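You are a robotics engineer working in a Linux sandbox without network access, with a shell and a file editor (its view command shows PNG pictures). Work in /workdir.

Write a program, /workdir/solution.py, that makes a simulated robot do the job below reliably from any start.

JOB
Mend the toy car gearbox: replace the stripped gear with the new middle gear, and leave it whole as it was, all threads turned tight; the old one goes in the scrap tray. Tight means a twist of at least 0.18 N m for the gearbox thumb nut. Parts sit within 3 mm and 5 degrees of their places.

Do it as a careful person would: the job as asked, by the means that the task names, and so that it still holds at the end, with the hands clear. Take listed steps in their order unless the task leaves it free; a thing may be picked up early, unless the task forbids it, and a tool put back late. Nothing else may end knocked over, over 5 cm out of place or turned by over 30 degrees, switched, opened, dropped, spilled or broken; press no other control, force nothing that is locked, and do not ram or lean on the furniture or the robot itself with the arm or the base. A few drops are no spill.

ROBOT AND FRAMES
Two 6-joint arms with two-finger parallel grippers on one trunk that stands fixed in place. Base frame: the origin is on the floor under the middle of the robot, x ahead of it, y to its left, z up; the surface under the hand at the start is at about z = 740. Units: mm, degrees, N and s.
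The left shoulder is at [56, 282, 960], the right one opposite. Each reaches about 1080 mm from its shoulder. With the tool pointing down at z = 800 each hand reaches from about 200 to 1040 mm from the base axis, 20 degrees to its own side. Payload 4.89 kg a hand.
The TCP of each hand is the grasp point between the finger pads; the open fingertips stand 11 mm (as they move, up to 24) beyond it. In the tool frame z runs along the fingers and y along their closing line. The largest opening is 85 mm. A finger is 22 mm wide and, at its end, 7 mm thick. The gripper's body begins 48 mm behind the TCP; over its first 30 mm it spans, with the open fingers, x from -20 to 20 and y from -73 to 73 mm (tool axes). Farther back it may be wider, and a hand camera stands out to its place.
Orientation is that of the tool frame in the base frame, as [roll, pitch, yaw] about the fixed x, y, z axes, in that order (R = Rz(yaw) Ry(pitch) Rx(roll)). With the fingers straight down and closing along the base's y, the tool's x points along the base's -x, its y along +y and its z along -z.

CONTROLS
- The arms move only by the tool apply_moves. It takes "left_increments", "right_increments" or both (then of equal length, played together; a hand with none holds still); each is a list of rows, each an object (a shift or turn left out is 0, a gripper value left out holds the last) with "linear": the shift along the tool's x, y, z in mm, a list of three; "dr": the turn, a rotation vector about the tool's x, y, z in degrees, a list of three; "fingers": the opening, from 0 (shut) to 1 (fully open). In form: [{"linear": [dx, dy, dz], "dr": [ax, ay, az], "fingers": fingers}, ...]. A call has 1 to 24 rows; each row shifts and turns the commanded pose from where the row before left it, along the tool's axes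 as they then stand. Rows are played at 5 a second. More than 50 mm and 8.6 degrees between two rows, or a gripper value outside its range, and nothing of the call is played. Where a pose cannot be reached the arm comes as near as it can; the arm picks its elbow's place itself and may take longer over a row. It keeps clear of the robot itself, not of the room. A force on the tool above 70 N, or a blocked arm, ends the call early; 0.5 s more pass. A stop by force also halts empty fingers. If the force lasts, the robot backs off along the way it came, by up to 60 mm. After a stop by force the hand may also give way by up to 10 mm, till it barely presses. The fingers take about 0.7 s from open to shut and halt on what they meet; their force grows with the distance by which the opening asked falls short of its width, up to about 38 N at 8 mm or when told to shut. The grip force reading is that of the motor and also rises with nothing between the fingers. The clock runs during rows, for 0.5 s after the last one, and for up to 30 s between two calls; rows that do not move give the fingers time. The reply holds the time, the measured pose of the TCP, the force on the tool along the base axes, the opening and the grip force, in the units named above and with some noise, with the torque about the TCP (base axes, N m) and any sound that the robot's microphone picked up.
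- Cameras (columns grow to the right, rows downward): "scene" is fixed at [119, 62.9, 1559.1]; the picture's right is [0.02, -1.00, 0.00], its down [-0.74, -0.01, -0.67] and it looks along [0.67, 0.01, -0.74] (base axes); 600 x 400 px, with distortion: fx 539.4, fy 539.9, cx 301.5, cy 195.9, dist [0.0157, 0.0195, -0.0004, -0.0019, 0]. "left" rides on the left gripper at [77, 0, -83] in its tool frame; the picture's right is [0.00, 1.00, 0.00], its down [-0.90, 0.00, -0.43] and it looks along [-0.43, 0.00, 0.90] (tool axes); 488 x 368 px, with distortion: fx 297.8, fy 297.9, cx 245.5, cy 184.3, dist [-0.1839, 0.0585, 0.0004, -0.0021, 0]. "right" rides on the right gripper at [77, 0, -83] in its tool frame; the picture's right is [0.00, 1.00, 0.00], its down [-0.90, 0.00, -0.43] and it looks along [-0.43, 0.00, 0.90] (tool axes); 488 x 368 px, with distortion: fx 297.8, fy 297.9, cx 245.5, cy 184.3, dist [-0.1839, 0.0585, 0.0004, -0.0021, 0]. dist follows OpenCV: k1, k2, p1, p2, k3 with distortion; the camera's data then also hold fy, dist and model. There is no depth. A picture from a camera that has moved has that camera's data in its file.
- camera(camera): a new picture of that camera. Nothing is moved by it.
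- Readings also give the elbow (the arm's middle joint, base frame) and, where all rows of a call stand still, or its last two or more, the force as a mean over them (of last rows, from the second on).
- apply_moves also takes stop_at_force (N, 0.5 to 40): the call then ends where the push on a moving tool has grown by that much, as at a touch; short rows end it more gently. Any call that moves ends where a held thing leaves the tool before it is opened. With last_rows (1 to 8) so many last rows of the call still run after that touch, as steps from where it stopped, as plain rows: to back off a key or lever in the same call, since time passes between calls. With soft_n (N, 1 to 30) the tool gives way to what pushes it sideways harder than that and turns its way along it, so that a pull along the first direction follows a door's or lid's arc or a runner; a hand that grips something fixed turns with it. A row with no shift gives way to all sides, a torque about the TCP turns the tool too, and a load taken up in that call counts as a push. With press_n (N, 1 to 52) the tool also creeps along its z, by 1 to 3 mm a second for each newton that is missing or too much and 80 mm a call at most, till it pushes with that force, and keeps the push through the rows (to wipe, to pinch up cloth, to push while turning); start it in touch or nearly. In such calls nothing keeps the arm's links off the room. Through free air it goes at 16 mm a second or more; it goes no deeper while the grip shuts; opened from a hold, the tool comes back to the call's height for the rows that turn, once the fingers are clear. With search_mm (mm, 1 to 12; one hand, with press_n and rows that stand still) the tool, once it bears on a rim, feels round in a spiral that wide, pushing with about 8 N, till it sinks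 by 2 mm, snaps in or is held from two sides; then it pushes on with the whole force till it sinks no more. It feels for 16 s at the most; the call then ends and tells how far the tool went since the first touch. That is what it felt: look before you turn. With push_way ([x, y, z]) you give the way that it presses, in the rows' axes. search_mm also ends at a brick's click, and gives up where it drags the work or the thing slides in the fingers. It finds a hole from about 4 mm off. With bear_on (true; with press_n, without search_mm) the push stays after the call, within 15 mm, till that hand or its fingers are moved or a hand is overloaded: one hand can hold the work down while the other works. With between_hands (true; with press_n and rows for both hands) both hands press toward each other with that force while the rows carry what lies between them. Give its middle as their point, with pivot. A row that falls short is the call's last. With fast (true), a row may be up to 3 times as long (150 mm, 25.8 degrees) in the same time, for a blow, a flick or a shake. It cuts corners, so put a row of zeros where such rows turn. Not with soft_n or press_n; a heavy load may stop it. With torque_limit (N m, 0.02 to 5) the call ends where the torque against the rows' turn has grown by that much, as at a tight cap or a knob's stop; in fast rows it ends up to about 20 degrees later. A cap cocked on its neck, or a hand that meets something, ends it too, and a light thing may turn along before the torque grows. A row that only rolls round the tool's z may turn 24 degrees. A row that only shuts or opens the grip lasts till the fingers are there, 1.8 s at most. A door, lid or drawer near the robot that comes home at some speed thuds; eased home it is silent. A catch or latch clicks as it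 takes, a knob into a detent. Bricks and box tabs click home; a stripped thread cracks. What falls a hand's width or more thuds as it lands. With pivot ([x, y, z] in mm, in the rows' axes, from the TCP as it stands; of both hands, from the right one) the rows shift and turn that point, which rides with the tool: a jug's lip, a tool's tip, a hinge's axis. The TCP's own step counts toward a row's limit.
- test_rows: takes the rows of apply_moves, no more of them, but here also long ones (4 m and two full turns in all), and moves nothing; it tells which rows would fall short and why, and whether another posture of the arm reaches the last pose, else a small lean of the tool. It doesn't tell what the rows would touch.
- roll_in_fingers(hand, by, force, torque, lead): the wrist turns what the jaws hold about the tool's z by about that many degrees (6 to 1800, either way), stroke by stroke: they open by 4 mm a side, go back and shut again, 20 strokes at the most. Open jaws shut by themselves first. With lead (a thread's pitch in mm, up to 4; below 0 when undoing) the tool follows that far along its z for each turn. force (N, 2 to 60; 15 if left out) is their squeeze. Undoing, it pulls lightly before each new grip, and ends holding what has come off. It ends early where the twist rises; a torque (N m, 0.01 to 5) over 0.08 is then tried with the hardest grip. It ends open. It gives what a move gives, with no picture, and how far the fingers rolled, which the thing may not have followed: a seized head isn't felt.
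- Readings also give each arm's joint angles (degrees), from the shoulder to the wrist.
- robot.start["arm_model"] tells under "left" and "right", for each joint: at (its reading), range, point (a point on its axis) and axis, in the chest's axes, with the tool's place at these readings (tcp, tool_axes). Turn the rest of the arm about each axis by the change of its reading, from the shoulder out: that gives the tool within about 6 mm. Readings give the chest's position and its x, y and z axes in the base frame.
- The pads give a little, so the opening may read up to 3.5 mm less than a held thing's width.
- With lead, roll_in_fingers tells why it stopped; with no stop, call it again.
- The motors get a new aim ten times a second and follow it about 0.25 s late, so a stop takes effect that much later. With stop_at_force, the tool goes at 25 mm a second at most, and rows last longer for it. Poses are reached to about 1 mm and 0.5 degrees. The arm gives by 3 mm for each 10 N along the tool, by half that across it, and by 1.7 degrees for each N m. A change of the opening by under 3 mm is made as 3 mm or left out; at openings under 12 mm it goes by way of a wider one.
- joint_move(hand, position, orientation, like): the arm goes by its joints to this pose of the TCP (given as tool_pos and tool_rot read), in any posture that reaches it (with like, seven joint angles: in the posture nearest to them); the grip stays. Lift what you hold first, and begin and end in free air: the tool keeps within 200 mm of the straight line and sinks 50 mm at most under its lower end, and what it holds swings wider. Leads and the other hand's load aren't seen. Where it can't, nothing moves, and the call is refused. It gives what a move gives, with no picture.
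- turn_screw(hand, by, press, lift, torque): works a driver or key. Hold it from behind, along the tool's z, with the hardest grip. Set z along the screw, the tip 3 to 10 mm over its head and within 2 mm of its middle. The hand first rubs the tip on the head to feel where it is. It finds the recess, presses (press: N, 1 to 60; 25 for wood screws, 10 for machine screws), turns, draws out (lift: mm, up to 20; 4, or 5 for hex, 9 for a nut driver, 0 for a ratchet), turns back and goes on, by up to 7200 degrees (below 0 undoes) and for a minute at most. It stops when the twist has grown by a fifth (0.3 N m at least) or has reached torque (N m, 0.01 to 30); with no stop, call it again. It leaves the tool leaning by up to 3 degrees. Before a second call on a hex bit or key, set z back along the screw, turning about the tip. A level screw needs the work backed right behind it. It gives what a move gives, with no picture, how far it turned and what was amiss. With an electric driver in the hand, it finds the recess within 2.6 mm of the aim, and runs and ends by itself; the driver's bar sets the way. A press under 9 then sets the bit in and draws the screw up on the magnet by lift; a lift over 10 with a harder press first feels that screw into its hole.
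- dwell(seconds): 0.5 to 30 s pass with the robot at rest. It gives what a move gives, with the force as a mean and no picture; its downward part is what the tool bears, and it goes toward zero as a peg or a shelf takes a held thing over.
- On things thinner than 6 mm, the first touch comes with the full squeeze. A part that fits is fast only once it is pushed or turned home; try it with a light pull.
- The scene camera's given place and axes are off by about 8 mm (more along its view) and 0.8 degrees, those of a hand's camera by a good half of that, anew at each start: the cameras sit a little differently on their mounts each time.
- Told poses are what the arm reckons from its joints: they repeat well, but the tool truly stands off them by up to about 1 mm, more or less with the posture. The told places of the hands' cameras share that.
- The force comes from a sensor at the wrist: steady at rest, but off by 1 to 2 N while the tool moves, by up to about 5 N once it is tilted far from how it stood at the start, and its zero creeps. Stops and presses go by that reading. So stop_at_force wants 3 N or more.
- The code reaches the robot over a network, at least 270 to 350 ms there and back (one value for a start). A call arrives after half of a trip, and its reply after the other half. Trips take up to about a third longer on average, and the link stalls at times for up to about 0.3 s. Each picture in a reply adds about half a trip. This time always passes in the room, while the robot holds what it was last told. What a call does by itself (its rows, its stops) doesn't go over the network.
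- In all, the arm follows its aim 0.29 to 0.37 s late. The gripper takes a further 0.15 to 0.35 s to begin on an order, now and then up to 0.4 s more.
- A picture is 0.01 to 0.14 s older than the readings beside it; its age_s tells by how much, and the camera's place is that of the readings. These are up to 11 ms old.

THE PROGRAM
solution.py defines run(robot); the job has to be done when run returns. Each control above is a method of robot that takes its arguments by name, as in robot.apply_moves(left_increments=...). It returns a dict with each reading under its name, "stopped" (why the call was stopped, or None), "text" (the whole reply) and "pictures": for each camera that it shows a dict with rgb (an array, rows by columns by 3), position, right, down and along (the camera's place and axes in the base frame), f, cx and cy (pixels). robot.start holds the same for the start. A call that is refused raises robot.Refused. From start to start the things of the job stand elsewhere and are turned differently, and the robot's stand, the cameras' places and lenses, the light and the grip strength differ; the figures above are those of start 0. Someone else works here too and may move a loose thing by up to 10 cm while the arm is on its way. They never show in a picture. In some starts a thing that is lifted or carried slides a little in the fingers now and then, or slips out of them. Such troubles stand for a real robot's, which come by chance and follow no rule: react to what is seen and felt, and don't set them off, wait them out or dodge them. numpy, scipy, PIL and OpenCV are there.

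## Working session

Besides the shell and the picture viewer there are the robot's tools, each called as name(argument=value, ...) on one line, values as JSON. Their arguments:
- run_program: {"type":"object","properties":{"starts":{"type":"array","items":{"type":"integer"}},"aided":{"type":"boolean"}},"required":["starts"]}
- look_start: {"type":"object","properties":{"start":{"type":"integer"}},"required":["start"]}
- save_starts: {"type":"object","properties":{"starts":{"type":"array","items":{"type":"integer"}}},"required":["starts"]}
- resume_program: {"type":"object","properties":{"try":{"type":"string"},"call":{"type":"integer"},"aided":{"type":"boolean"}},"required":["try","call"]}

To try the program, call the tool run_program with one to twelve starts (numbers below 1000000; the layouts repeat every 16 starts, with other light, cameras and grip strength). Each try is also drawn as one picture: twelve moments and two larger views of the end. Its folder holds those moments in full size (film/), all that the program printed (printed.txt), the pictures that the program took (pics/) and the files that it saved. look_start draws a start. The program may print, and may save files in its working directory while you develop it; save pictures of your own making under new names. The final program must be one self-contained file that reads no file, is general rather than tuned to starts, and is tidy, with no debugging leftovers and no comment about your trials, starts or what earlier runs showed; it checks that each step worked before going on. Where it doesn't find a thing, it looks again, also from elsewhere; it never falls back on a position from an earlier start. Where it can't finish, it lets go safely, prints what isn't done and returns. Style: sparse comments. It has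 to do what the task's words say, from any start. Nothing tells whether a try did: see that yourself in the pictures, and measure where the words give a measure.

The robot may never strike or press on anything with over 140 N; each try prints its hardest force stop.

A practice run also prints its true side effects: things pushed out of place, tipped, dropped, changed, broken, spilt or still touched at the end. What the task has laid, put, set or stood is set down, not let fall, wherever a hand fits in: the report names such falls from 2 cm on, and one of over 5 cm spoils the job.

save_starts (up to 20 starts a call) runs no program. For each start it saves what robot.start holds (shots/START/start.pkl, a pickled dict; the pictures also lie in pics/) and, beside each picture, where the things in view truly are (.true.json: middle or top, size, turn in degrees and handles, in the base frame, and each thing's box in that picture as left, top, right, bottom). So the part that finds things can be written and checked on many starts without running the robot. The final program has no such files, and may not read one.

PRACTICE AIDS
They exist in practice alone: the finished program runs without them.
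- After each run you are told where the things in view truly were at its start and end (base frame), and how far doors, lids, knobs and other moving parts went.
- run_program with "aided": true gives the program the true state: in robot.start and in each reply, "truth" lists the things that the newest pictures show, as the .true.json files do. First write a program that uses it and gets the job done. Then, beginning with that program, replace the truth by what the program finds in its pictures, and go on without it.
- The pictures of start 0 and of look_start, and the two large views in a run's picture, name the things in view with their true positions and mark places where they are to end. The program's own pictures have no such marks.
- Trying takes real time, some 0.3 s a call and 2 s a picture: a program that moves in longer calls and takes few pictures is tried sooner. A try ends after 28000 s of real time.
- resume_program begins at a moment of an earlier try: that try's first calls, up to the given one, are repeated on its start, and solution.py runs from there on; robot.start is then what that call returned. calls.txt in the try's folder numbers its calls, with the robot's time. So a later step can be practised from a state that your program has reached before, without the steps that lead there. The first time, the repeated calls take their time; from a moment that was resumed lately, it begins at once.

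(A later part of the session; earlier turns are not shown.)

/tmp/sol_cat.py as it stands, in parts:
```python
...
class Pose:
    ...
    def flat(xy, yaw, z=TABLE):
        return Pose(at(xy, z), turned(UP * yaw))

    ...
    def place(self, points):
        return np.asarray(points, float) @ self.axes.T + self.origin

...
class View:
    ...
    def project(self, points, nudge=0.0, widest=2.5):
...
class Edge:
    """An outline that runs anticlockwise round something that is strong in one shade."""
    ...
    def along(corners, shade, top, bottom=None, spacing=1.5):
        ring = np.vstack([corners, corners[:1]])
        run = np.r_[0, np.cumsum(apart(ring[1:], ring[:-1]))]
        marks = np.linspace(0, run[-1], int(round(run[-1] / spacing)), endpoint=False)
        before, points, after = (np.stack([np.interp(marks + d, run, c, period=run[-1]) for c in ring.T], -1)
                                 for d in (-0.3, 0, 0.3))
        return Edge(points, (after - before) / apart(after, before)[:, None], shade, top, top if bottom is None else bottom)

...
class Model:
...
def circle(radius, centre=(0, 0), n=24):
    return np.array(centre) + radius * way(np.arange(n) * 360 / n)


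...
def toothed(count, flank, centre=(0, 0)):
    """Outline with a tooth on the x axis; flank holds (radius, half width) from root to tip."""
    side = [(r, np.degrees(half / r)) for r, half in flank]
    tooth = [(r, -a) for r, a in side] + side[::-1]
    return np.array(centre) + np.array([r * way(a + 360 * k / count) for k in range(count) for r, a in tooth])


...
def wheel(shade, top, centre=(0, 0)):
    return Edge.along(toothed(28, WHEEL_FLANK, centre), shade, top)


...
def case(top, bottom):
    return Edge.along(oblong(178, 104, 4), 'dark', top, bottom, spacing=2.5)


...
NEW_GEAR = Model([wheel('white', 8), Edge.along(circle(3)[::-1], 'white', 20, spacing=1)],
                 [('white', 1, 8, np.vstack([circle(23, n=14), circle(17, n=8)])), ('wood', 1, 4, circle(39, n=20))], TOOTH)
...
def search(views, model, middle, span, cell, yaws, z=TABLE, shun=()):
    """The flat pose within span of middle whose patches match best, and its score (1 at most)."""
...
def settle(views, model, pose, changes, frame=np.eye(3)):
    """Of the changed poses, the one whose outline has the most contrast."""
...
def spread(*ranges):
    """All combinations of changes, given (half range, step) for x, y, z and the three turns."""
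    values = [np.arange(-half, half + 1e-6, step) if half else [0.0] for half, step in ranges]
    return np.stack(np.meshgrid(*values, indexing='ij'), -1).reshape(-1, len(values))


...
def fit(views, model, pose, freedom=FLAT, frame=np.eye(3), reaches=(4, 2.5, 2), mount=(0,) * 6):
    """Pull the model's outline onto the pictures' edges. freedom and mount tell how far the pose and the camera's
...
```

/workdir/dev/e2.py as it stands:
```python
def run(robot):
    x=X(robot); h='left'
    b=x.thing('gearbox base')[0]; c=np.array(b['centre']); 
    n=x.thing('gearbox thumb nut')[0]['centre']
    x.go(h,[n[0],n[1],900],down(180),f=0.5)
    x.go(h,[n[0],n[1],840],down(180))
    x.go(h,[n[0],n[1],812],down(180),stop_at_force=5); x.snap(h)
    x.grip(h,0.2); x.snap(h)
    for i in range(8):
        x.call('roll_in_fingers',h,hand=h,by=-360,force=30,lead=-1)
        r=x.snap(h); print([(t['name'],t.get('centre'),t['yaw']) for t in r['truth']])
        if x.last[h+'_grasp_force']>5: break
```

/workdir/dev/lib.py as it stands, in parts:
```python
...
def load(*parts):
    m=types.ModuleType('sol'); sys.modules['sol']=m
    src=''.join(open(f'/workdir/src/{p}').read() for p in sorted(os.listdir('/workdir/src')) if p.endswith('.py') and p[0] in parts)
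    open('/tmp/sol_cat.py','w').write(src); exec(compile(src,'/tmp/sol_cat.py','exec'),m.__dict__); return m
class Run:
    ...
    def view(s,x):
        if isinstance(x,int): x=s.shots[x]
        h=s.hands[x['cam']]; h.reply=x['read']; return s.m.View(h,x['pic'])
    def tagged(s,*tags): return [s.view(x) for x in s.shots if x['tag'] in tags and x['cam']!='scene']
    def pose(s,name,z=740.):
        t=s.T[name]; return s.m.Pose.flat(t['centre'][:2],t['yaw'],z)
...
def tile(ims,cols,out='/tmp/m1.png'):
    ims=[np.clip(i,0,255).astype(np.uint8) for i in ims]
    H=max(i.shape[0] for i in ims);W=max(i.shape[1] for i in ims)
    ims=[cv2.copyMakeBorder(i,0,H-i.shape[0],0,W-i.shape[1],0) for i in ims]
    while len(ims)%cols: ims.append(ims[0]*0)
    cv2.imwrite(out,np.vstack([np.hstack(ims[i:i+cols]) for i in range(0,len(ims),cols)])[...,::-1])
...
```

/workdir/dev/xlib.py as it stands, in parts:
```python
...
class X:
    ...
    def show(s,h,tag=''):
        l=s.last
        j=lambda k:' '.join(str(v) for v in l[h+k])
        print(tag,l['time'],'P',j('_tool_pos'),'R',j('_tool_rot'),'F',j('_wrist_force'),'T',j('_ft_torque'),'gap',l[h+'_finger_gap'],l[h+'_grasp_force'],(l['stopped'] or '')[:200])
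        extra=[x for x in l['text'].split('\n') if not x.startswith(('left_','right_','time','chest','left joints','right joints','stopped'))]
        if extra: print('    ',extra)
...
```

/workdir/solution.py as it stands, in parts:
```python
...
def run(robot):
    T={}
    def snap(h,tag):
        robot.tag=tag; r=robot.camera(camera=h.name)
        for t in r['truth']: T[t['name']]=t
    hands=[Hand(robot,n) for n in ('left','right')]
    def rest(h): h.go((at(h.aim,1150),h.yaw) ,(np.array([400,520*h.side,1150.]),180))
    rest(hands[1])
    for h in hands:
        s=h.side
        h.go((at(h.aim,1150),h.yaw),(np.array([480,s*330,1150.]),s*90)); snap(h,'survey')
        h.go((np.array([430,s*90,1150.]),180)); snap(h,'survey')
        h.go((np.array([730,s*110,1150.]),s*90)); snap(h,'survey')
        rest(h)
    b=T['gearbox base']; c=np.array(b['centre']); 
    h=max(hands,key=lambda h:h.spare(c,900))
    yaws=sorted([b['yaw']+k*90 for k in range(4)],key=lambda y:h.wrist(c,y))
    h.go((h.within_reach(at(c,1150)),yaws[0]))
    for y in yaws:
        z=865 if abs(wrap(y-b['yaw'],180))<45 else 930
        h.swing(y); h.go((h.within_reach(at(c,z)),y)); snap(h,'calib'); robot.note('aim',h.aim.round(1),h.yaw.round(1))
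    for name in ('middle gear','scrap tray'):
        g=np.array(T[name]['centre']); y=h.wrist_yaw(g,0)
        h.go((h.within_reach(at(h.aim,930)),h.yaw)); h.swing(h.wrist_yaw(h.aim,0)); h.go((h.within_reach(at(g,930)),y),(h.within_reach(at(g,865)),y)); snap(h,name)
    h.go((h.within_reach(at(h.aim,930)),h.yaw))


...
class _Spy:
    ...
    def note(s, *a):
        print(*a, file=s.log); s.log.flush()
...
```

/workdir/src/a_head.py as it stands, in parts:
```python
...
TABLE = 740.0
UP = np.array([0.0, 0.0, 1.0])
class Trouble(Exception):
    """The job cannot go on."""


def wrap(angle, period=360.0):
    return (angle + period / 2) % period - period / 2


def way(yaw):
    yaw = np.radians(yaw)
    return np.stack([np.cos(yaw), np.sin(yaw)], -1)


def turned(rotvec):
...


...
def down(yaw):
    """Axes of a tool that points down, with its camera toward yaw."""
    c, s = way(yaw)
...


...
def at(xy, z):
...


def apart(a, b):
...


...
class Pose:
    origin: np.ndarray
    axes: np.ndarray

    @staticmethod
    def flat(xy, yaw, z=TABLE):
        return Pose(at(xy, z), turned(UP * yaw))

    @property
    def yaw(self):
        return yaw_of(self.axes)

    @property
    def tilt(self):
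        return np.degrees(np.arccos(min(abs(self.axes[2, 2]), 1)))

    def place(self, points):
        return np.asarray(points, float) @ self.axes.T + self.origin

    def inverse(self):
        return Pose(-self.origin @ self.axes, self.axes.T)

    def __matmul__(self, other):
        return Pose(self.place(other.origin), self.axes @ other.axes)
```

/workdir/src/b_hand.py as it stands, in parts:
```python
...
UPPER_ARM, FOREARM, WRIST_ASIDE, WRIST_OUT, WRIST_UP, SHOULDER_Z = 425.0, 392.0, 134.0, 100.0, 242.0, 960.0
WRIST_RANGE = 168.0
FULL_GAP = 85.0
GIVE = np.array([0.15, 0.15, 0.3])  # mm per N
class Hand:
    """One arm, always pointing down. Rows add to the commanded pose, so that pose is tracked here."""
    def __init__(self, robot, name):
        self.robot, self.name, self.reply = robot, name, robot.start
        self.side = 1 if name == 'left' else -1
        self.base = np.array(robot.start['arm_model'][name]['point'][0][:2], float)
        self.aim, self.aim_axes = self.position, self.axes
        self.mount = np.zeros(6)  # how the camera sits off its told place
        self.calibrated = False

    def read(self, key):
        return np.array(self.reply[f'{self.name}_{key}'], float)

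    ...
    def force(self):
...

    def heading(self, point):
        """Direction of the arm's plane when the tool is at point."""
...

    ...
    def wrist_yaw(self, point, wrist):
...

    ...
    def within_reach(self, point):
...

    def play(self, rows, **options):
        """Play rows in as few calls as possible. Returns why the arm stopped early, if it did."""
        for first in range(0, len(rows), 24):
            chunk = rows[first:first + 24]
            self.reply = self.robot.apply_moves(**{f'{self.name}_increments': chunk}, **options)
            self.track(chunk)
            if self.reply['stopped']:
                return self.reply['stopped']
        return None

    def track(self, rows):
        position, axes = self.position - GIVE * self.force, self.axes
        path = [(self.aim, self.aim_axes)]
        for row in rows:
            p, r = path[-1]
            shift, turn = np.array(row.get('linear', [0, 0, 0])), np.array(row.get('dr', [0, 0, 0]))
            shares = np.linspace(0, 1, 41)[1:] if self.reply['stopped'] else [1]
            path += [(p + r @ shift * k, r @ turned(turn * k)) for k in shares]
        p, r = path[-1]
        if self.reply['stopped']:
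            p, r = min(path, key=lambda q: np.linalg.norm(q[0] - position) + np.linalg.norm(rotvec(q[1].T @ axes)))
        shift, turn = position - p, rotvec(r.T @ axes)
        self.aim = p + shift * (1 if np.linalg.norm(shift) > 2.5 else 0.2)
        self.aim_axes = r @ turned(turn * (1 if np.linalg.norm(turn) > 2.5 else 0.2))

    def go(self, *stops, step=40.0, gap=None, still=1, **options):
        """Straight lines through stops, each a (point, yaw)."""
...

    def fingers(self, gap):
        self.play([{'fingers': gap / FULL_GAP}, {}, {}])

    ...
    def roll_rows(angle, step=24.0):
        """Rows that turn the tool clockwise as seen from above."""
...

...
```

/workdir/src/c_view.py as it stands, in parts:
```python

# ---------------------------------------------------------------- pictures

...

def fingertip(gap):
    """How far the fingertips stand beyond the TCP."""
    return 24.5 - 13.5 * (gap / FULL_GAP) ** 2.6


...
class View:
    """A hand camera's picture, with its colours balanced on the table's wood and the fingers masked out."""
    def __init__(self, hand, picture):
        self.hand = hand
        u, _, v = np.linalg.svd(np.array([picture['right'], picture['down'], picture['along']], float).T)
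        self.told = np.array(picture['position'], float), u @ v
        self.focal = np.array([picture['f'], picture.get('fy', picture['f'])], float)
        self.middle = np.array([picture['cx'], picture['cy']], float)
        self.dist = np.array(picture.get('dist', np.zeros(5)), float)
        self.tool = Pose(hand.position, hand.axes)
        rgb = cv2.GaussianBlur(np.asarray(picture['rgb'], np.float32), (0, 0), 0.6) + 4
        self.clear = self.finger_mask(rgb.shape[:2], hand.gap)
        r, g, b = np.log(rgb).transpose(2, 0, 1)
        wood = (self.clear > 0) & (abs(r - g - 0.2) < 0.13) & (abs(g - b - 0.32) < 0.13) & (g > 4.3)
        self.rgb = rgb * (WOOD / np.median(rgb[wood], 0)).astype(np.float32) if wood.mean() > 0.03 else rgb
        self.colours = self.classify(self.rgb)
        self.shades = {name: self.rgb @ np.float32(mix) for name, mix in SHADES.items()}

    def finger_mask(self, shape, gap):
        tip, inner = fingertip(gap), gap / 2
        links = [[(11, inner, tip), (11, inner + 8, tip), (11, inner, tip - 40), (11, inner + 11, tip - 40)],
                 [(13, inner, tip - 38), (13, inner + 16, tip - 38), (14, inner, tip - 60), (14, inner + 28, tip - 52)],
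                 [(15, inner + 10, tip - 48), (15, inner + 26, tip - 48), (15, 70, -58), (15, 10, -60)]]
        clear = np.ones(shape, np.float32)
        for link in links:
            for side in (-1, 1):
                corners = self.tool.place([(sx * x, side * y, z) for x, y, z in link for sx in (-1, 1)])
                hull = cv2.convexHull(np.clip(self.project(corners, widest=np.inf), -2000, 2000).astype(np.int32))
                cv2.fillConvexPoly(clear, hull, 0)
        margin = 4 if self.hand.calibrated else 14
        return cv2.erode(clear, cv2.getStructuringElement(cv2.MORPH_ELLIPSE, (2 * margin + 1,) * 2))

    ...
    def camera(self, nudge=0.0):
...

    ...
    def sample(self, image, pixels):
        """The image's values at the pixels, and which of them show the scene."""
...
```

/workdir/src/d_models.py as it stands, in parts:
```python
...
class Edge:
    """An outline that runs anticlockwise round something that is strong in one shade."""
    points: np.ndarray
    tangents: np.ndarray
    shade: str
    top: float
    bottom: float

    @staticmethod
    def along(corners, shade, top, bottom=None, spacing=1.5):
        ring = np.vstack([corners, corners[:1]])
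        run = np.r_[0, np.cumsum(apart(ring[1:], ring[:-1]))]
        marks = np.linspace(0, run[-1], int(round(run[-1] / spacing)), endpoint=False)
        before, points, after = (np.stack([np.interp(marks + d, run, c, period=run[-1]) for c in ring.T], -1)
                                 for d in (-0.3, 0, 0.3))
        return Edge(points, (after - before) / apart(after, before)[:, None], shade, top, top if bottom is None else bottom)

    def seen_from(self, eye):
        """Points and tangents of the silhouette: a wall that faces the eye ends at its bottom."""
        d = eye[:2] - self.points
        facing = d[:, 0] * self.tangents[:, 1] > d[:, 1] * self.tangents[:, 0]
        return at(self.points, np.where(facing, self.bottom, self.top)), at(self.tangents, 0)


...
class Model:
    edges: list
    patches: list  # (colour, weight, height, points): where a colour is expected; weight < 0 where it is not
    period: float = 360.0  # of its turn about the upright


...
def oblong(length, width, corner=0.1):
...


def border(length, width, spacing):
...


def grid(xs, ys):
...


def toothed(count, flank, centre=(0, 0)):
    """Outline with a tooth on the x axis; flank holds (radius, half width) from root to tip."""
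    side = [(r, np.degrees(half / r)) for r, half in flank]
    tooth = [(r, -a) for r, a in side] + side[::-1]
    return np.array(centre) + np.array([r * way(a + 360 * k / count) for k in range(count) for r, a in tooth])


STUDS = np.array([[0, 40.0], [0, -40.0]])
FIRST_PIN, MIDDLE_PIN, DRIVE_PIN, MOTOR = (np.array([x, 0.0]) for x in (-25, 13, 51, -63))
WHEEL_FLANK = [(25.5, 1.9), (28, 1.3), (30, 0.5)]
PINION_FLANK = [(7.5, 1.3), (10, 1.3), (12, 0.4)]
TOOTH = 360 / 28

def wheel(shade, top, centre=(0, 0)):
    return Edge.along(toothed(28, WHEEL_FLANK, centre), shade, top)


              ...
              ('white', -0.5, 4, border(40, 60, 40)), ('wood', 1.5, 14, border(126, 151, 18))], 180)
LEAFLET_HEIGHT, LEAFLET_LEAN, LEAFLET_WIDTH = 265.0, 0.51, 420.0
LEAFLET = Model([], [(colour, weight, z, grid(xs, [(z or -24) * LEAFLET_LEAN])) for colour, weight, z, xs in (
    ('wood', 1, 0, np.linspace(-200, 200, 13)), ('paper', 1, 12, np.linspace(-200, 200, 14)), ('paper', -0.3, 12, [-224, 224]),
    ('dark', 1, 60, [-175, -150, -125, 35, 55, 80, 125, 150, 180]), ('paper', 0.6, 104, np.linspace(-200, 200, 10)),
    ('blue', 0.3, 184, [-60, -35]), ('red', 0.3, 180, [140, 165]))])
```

View /tmp/m1.png

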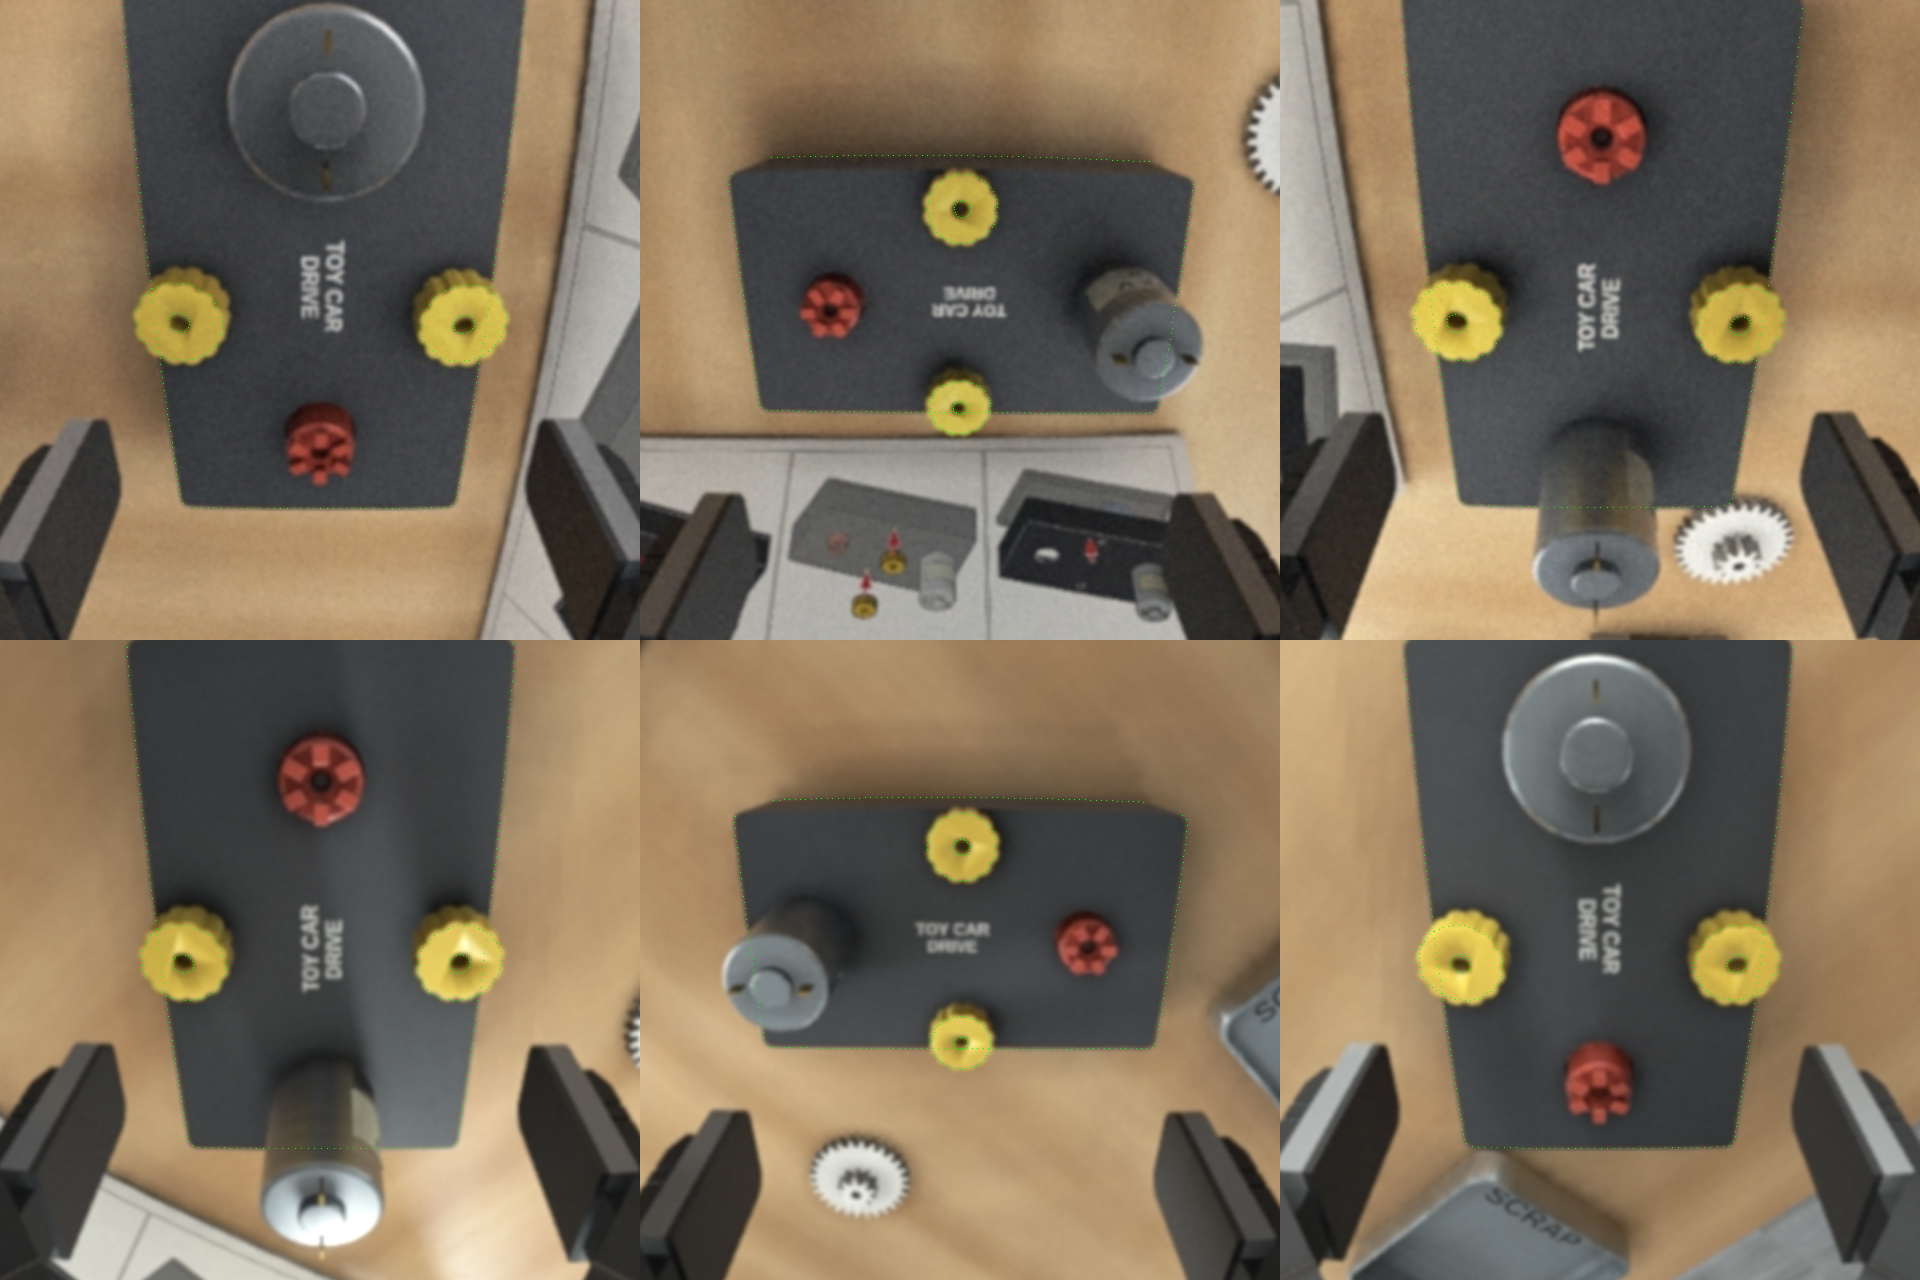

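```bash
cd /workdir; cat >> dev/lib.py <<'EOF'
def calib(m,r):
    C=r.tagged('calib'); t=r.pose('gearbox base')
    p,s=m.search(C,m.CLOSED_BOX,t.origin,30,2,t.yaw+np.arange(-9,10,3))
    p,sh=m.fit(C,m.CLOSED_BOX,p,reaches=(16,10,6,3,2),mount=(5,5,5,.6,.6,.6)); C[0].hand.calibrated=True
    return p
def rect(m,v,pose,z,w,h,res,c=(0,0)):
    X,Y=np.meshgrid(np.arange(-w/2,w/2,res)+c[0],np.arange(h/2,-h/2,-res)+c[1]); px=v.project(pose.place(np.stack([X,Y,X*0+z],-1))).astype(np.float32)
    return cv2.remap(np.clip(v.rgb*0.9,0,255),px[...,0],px[...,1],cv2.INTER_CUBIC)
def dots(o,pts,w,h,res,c=(0,0),col=(0,255,0)):
    for x,y in pts:
        i,j=int(round((h/2+c[1]-y)/res)),int(round((x-c[0]+w/2)/res))
        if 0<=i<o.shape[0]-1 and 0<=j<o.shape[1]-1: o[i:i+2,j:j+2]=col
    return o
def old(m,d):
    r0=Run(m,'/workdir/runs/016_start2'); calib(m,r0); r=Run(m,'/workdir/runs/'+d+'_start2'); r.hands['left'].mount=r0.hands['left'].mount; r.hands['left'].calibrated=True; return r
def tpose(m,x,name,z=740.,k=0):
    t=[t for t in x['truth'] if t['name']==name][k]; return m.Pose.flat(t['centre'][:2],t['yaw'],z)
EOF
cat > /tmp/t.py <<'EOF'
import sys,time; sys.path.insert(0,'/workdir/dev'); from lib import *
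m=load(*'abcde')
ims=[]
r=old(m,'003'); print(r.hands['left'].mount)
v=r.view(5); p=tpose(m,r.shots[5],'middle gear')
p=m.settle([v],m.NEW_GEAR,p,m.spread((2,.5),(2,.5),(0,0),(0,0),(0,0),(4,1))); p,sh=m.fit([v],m.NEW_GEAR,p,reaches=(2,2)); print(p.origin,p.yaw,sh)
ims+=[dots(rect(m,v,p,8,70,70,.125),m.NEW_GEAR.edges[0].points,70,70,.125),dots(rect(m,v,p,20,35,35,.0625),np.r_[m.Edge.along(m.toothed(10,m.PINION_FLANK),'',0,spacing=.7).points,m.circle(3)],35,35,.0625)]
r=old(m,'007')
for i,x in enumerate(r.shots): print(i,x['cam'],x['read']['left_tool_pos'],x['read']['left_tool_rot'][2],end='; ')
BASE=m.Model([m.case(6,0)],[])
v=r.view(12); p=tpose(m,r.shots[12],'gearbox base'); p,sh=m.fit([v],BASE,p); print(p.origin,p.yaw,sh)
ims+=[dots(rect(m,v,p,16,70,70,.125,(-25,0)),m.wheel('',0,(-25,0)).points,70,70,.125,(-25,0))]
for z in (6,10): ims+=[dots(rect(m,v,p,z,200,140,.35),np.r_[m.case(0,0).points],200,140,.35)]
v=r.view(13); p,sh=m.fit([v],BASE,p); print(p.origin,p.yaw,sh)
ims+=[dots(rect(m,v,p,6,200,140,.35),np.r_[m.case(0,0).points],200,140,.35)]
tile(ims,3)
EOF
python3 /tmp/t.py
```

```text
[-0.01132189  0.44941784 -7.01937975  0.11695473  0.23125447  0.11761881]
[ 747.96591134 -174.27528952  740.        ] 84.09474252032516 1.0
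0 left [620.3, 30.7, 802.5] -174.2; 1 left [620.2, 30.8, 802.5] -174.2; 2 left [620.0, 31.0, 826.8] -174.2; 3 left [620.2, 30.7, 879.5] -174.2; 4 left [559.8, 110.1, 859.6] -174.2; 5 left [658.2, 34.5, 849.6] -174.2; 6 left [658.4, 34.8, 790.7] -174.2; 7 left [658.4, 34.7, 790.9] -174.2; 8 left [658.1, 35.0, 816.2] -174.2; 9 left [658.4, 34.7, 879.5] -174.2; 10 left [423.8, -98.4, 860.1] -173.6; 11 left [670.6, 38.3, 848.9] -173.7; 12 left [670.6, 38.4, 848.8] -83.9; 13 left [748.5, -171.3, 772.9] -95.8; 14 left [748.2, -171.8, 772.8] -95.8; 15 left [748.2, -171.6, 798.1] -95.8; 16 left [748.5, -171.2, 880.0] -95.8; 17 left [657.4, 36.5, 823.9] -173.6; [670.35375548  36.65574681 740.        ] -173.56829125827076 0.980861246585846
[670.35375548  36.65574681 740.        ] -173.56829125827076 0.0
```

View /tmp/m1.png

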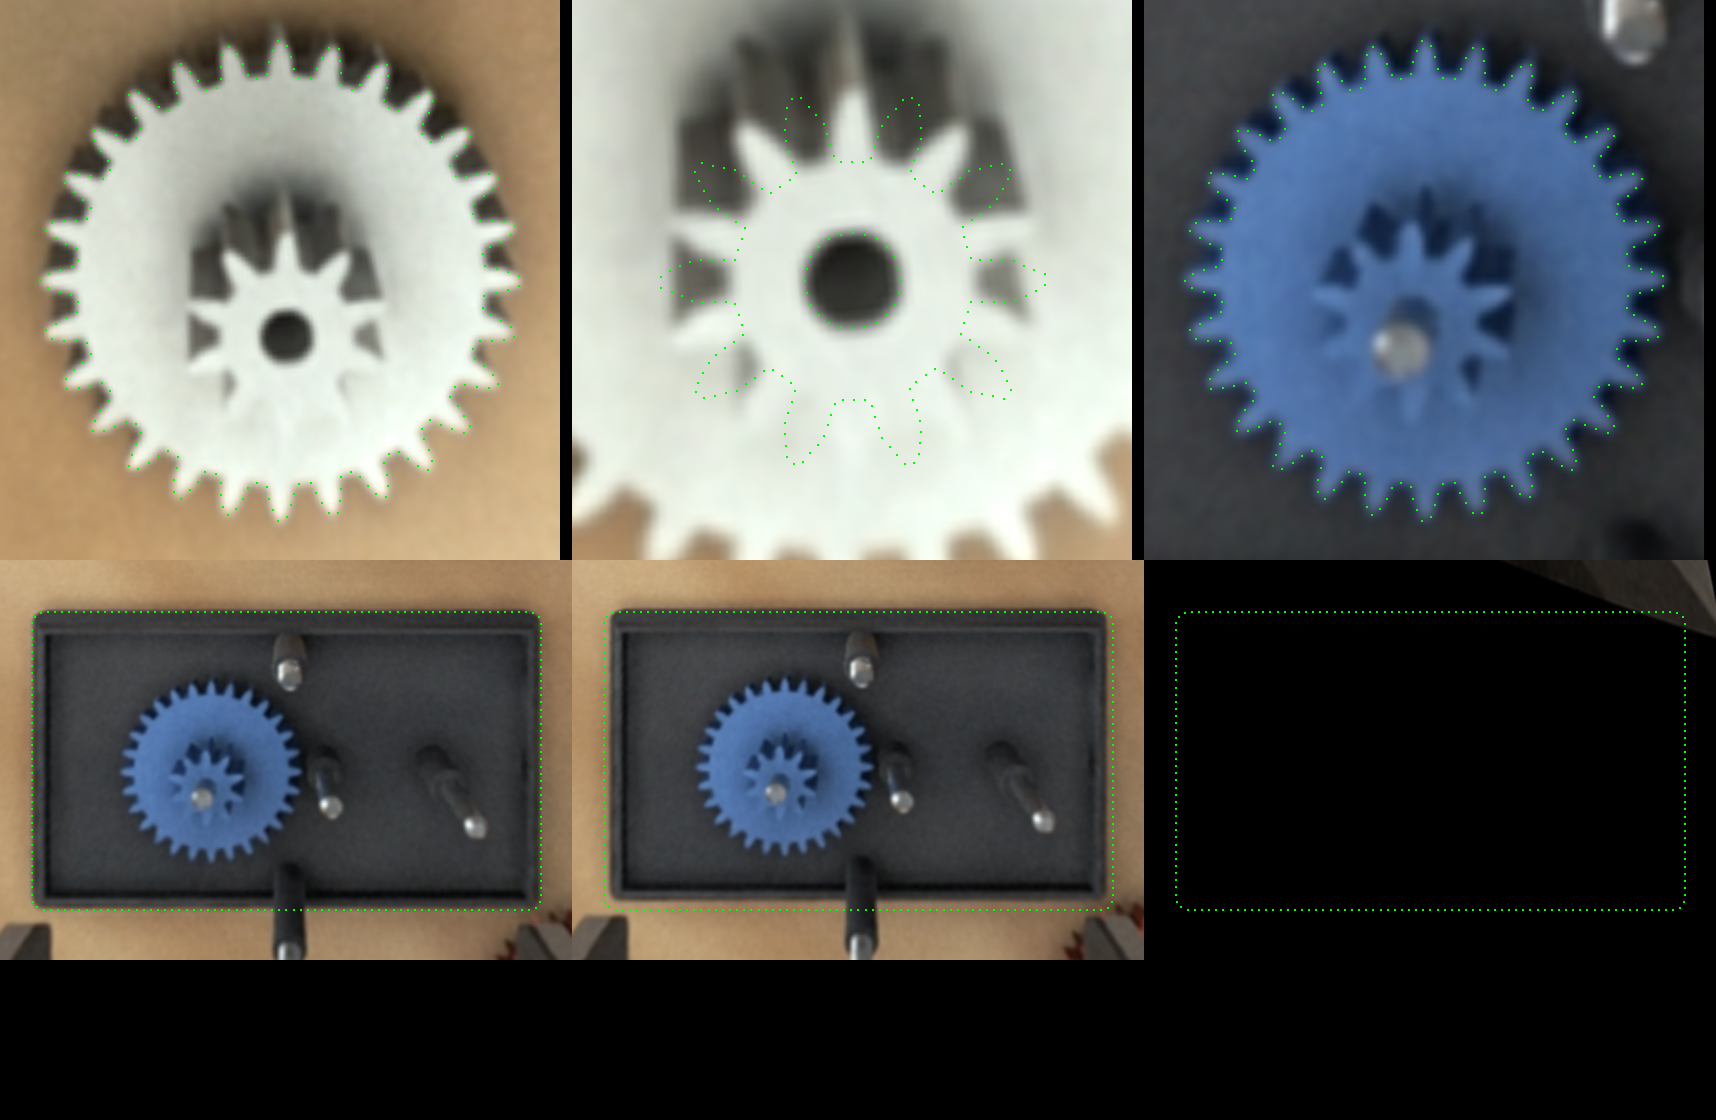

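```bash
cd /workdir; cat > /tmp/t.py <<'EOF'
import sys,time; sys.path.insert(0,'/workdir/dev'); from lib import *
m=load(*'abcde')
ims=[]
BASE=m.Model([m.case(6,0)],[])
pin=lambda c:m.Edge.along(m.toothed(10,m.PINION_FLANK,c),'',0,spacing=.7).points
r=old(m,'006')
ii=[i for i,x in enumerate(r.shots) if x['cam']=='left'][-3:]
for i in ii[:2]:
    v=r.view(i); p=tpose(m,r.shots[i],'gearbox base'); p,sh=m.fit([v],BASE,p); print(p.origin,p.yaw,sh,[(t['name'],t['yaw']) for t in r.shots[i]['truth'] if 'gear' in t['name'].split()])
    ims+=[dots(rect(m,v,p,26,70,70,.16,(13,0)),m.wheel('',0,(13,0)).points,70,70,.16,(13,0)),dots(rect(m,v,p,38,35,35,.08,(13,0)),pin((13,0)),35,35,.08,(13,0)),
      dots(rect(m,v,p,36,70,70,.16,(51,0)),m.wheel('',0,(51,0)).points,70,70,.16,(51,0)),dots(rect(m,v,p,56,35,35,.08,(51,0)),np.r_[m.circle(3,(51,0)),m.circle(10.5,(51,0))],35,35,.08,(51,0))]
r=old(m,'007')
for i in (3,9,16,17): ims+=[cv2.resize(r.view(i).rgb[140:310,160:330],(437,437),interpolation=cv2.INTER_CUBIC)]
tile(ims,4)
EOF
python3 /tmp/t.py
```

```text
[671.0493224   35.97008515 740.        ] -173.51533138252552 0.9461883306503296 [('first gear', -173.0), ('middle gear', 84.0), ('drive gear', -174.0), ('stripped gear', -174.0)]
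[670.85674104  36.56281059 740.        ] -173.45321501305926 0.9336731433868408 [('first gear', -173.0), ('middle gear', 84.0), ('drive gear', -174.0), ('stripped gear', -174.0)]
```

View /tmp/m1.png

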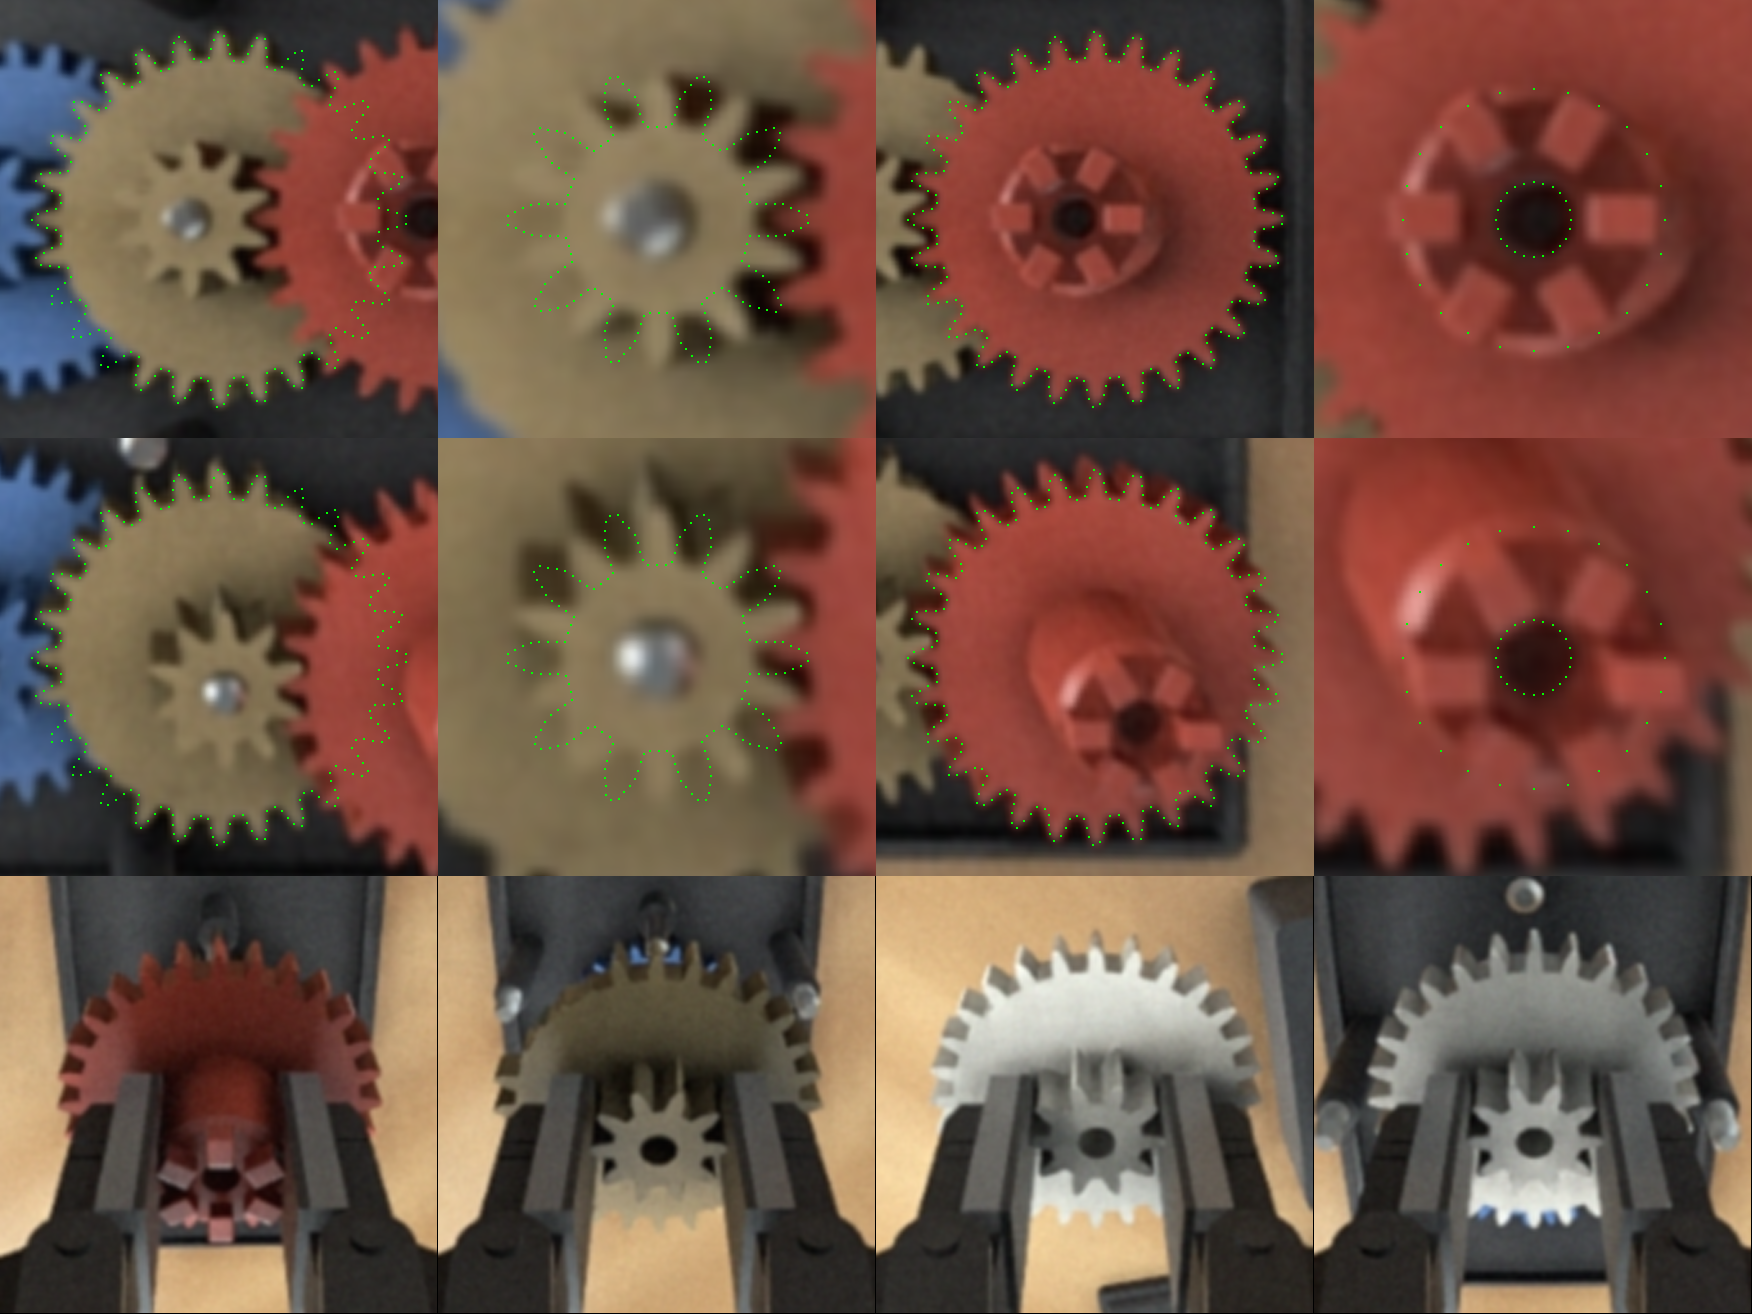

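```bash
cd /workdir/src; python3 - <<'EOF'
s=open('d_models.py').read()
s=s.replace('''def toothed(count, flank, centre=(0, 0)):
    """Outline with a tooth on the x axis; flank holds (radius, half width) from root to tip."""''','''def toothed(count, flank, centre=(0, 0), phase=0.0):
    """A gear's outline; flank holds (radius, half width) from root to tip."""''')
s=s.replace("r * way(a + 360 * k / count)","r * way(a + phase + 360 * k / count)")
i=s.index('def wheel(');j=s.index('LEAFLET_HEIGHT')
s=s[:i]+'''def wheel(shade, top, bottom=None, centre=(0, 0)):
    return Edge.along(toothed(28, WHEEL_FLANK, centre), shade, top, bottom)


def pinion(shade):
    return Edge.along(toothed(10, PINION_FLANK, phase=18), shade, 20)


def bore(shade, top, centre=(0, 0), radius=3.0):
    return Edge.along(circle(radius, centre)[::-1], shade, top, spacing=0.8)


def nut_edges(top, centre=(0, 0)):
    return [Edge.along(circle(12.3, centre), 'yellow', top), bore('yellow', top, centre)]


def case(top):
    return Edge.along(oblong(178, 104, 4), 'dark', top, 0, spacing=2.5)


def gear_patches(colour):
    return [(colour, 1, 8, np.vstack([circle(23, n=14), circle(17, n=8)])), (colour, -1, 8, circle(37, n=20))]


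def case_patches(top):
    return [('dark', 1, top, grid([-82, -35, 25, 82], [-45, -30, 30, 45])), ('dark', -1, top, border(192, 118, 25))]


HUB = ('red', 1, 55, circle(7, DRIVE_PIN, 6))
CLOSED_BOX = Model([case(45), *nut_edges(62, STUDS[0]), *nut_edges(62, STUDS[1])],
                   [('yellow', 1.5, 58, np.vstack([circle(7, stud, 5) for stud in STUDS])), HUB, *case_patches(45)])
COVERED_BOX = Model([case(45), bore('red', 56, DRIVE_PIN)], [HUB, *case_patches(45)])
OPEN_BOX = Model([case(6)], [('blue', 1, 16, FIRST_PIN + 20 * way(np.arange(90, 271, 20))), *case_patches(6)])
COVER = Model([case(39), *(bore('white', 39, stud, 3.5) for stud in STUDS)],
              [('dark', 1, 39, grid([-20, 20, 70], [-15, 15])), *case_patches(39)])
NUT = Model(nut_edges(17), [('yellow', 1, 15, circle(8, n=8)), ('yellow', -1, 10, circle(22, n=12))], 0)
NEW_GEAR = Model([wheel('white', 8), pinion('white'), bore('white', 20)],
                 [gear_patches('white')[0], ('white', -1, 8, circle(37, n=20)), ('wood', 1, 4, circle(40, n=20))], 180)
OLD_GEAR = Model([wheel('khaki', 8), pinion('khaki')], gear_patches('khaki'), 180)
DRIVE_GEAR = Model([wheel('red', 8), bore('red', 28)], gear_patches('red'), TOOTH)
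TRAY = Model([Edge.along(oblong(105, 130, 10), 'grey', 22, spacing=3)],
             [('plain', 1, 20, border(88, 113, 20)), ('white', -0.3, 4, border(60, 80, 40)),
              ('wood', 1.5, 14, border(126, 151, 18))], 180)
'''+s[j:]
s=s.replace("period: float = 360.0  # of its turn about the upright","period: float = 360.0  # the turn after which it looks the same; 0 if it is round")
open('d_models.py','w').write(s)

s=open('c_view.py').read()
s=s.replace("self.tool = Pose(hand.position, hand.axes)","self.tool = hand.pose")
s=s.replace('''        self.clear = self.finger_mask(rgb.shape[:2], hand.gap)
''','''        self.clear = np.ones(rgb.shape[:2], np.uint8)
        for link in finger_links(hand.gap):
            self.hide(self.tool.place(link), 3 if hand.calibrated else 16)
''')
i=s.index('    def finger_mask');j=s.index('    @staticmethod\n    def classify')
s=s[:i]+'''    def hide(self, corners, margin):
        hull = cv2.convexHull(np.clip(self.project(corners, widest=np.inf), -2000, 2000).round().astype(np.int32))
        cv2.fillConvexPoly(self.clear, hull, 0)
        cv2.polylines(self.clear, [hull], True, 0, 2 * margin)

'''+s[j:]
s=s.replace('''def fingertip(gap):
    """How far the fingertips stand beyond the TCP."""
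    return 24.5 - 13.5 * (gap / FULL_GAP) ** 2.6
''','''def finger_links(gap):
    """Corners of the fingers' links in the tool's frame."""
    tip, inner = 24.5 - 13.5 * (gap / FULL_GAP) ** 2.6, gap / 2
    links = [[(11, inner, tip), (11, inner + 8, tip), (11, inner, tip - 40), (11, inner + 11, tip - 40)],
             [(13, inner, tip - 38), (13, inner + 16, tip - 38), (14, inner, tip - 60), (14, inner + 28, tip - 52)],
             [(15, inner + 10, tip - 48), (15, inner + 26, tip - 48), (15, 70, -58), (15, 10, -60)]]
    return [np.array([(sx * x, side * y, z) for x, y, z in link for sx in (-1, 1)]) for link in links for side in (-1, 1)]
''')
open('c_view.py','w').write(s)

s=open('b_hand.py').read()
s=s.replace('''        self.aim, self.aim_axes = self.position, self.axes
''','''        self.aim, self.aim_axes = self.pose.origin, self.pose.axes
''')
s=s.replace('''        self.calibrated = False
''','''        self.calibrated = False
        self.load = None
''')
i=s.index('    @property\n    def position');j=s.index('    @property\n    def yaw')
s=s[:i]+'''    @property
    def pose(self):
        return Pose(self.read('tool_pos'), Rotation.from_euler('xyz', self.read('tool_rot'), degrees=True).as_matrix())

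'''+s[j:]
s=s.replace("position, axes = self.position - GIVE * self.force, self.axes","position, axes = self.pose.origin - GIVE * (self.force - self.idle_force), self.pose.axes")
s=s.replace('''        self.load = None
''','''        self.load = None
        self.idle_force = np.zeros(3)
''')
s=s.replace('''    def play(self, rows''','''    def underside(self, point):
        """Points along the bottom of the wrist, forearm and upper arm when the tool is at point."""
        ahead = at(way(self.heading(point)), 0)
        inward = self.side * np.cross(ahead, UP)
        shoulder = at(self.base, SHOULDER_Z)
        out, up = (point - shoulder) @ ahead - WRIST_OUT, point[2] + WRIST_UP - SHOULDER_Z
        far = np.hypot(out, up)
        rise = np.arctan2(up, out) + np.arccos(np.clip((UPPER_ARM ** 2 + far ** 2 - FOREARM ** 2) / (2 * UPPER_ARM * far), -1, 1))
        elbow = shoulder + UPPER_ARM * (np.cos(rise) * ahead + np.sin(rise) * UP)
        wrist = shoulder + out * ahead + up * UP
        middle = np.vstack([np.linspace(shoulder, elbow, 16) + 138 * inward, np.linspace(elbow, wrist, 14),
                            np.linspace(wrist, wrist + WRIST_ASIDE * inward, 4)])
        return np.vstack([middle - 55 * UP] + [middle - 30 * UP + 50 * d for d in (ahead, -ahead, inward, -inward)])

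    def play(self, rows''')
s=s.replace('''            self.track(chunk)
''','''            self.track(chunk)
            if self.load and self.gap < self.load.width - 6:
                raise Dropped(f'the {self.load.name} slipped out of the fingers')
''')
s=s.replace('''    def fingers(self, gap):''','''    def shift(self, by, **options):
        return self.go((self.aim + by, self.yaw), **options)

    def lower(self, z, step=2.0):
        """Go straight down to z, or till something is touched."""
        return self.go((at(self.aim, z), self.yaw), step=step, still=2, stop_at_force=4)

    def steer(self, grip, target):
        """Bring what sits at grip in the tool's frame over the target pose, correcting by the readings."""
        for _ in range(3):
            now = self.pose @ grip
            turn = wrap(target.yaw - now.yaw)
            if apart(now.origin, target.origin) < 0.35 and abs(turn) < 0.3:
                break
            aim = target.origin + turned(UP * turn) @ (self.aim - now.origin)
            self.go((at(aim, self.aim[2]), self.yaw + turn), step=10)

    def rest(self):
        self.play([{}, {}])

    def twist(self, readings=3):
        """Mean torque about the upright."""
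        torques = []
        for _ in range(readings):
            self.rest()
            torques.append(self.read('ft_torque')[2])
        return np.mean(torques)

    def look(self):
        return View(self, self.robot.camera(camera=self.name)['pictures'][self.name])

    def fingers(self, gap):''')
open('b_hand.py','w').write(s)
s=open('a_head.py').read()
s=s.replace('''    """The job cannot go on."""
''','''    """The job cannot go on."""


class Setback(Exception):
    """A step failed and can be tried again."""


class Dropped(Setback):
    pass
''')
open('a_head.py','w').write(s)
EOF
cat > f_bench.py <<'EOF'

# ---------------------------------------------------------------- the table and what stands on it

@dataclass(eq=False)
class Part:
    name: str
    model: Model
    blocks: list  # (outline, height) of its bulk; the first is its footprint
    handle: tuple = (0, 0, 0)  # where the TCP goes, in its own frame
    width: float = 0.0  # between the pads
    opening: float = FULL_GAP
    turns: tuple = (0,)  # the tool's yaws, against its own, at which it is taken
    pose: Pose = None
    grip: Pose = None  # its pose in the tool's frame while it is held
    seat: np.ndarray = None  # its place in the gearbox
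    seated: bool = False

    @property
    def footprint(self):
        outline = self.blocks[0][0]
        return np.vstack([Edge.along(outline * k, '', 0, spacing=8).points for k in (1, 0.75, 0.5, 0.25)])

    @property
    def corners(self):
        return np.vstack([at(outline, z) for outline, height in self.blocks[:1] for z in (0, height)])

    def grip_at(self, turn):
        return Pose(np.array(self.handle, float), down(turn)).inverse()


CELL = 4.0
CELLS = np.stack(np.meshgrid(np.arange(100, 1200, CELL), np.arange(-700, 700, CELL), indexing='ij'), -1)
CLUTTER_HEIGHT = 80.0
CAMERA_AND_BODY = np.vstack([at(grid([55, 78, 100], [-22, 0, 22]), -58), at(grid([-20, 20], [-73, -45, 0, 45, 73]), -48),
                             at(grid([-65], [-25, 25]), -85), at(circle(48, n=12), -90)])


def cells_of(points):
    index = np.round((points[..., :2] - CELLS[0, 0]) / CELL).astype(int)
    return tuple(np.moveaxis(np.clip(index, 0, np.array(CELLS.shape[:2]) - 1), -1, 0))


def covered(pose, outline, margin=0.0):
    mask = np.zeros(CELLS.shape[:2], np.uint8)
    cv2.fillConvexPoly(mask, np.stack(cells_of(pose.place(at(outline, 0)))[::-1], -1).astype(np.int32), 1)
    return ndimage.distance_transform_edt(mask == 0) * CELL <= margin if margin else mask > 0


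class Bench:
    """Where the table is bare and how high things stand on it."""

    def __init__(self, views, parts, leaflet):
        self.parts = parts
        wood, seen = np.zeros((2, *CELLS.shape[:2]))
        for view in views:
            value, shown = view.sample(view.colours['wood'], view.project(at(CELLS, TABLE)))
            wood, seen = wood + value * shown, seen + shown
        movable = np.any([covered(part.pose, part.blocks[0][0], 18) for part in parts if part.pose], 0)
        self.bare = (wood > 0.45 * seen) | movable
        self.fixed = np.where((wood > 0.7) | movable, TABLE, TABLE + CLUTTER_HEIGHT)
        if leaflet:
            x, y, _ = np.moveaxis(leaflet.inverse().place(at(CELLS, TABLE)), -1, 0)
            under = (abs(x) < LEAFLET_WIDTH / 2 + 14) & (y > -10) & (y < 205)
            self.fixed[under] = TABLE + np.minimum((y[under] + 10) / LEAFLET_LEAN, LEAFLET_HEIGHT)
            self.bare &= ~under

    def standing(self, without=()):
        return [part for part in self.parts if part.pose and not part.grip and part not in without]

    def heights(self, without=()):
        heights = self.fixed.copy()
        for part in self.standing(without):
            for outline, height in part.blocks:
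                mask = covered(part.pose, outline)
                heights[mask] = np.maximum(heights[mask], part.pose.origin[2] + height)
        return ndimage.maximum_filter(heights, 3)

    def lowest(self, hand, stops, gap, without=()):
        """For each (point, yaw), the TCP height at which hand, arm or load would touch something."""
        heights = self.heights(without)
        shape = [CAMERA_AND_BODY, *finger_links(gap)]
        if hand.load:
            shape.append(hand.load.grip.place(at(hand.load.footprint, 0)))
        shape, lows = np.vstack(shape), []
        for point, yaw in stops:
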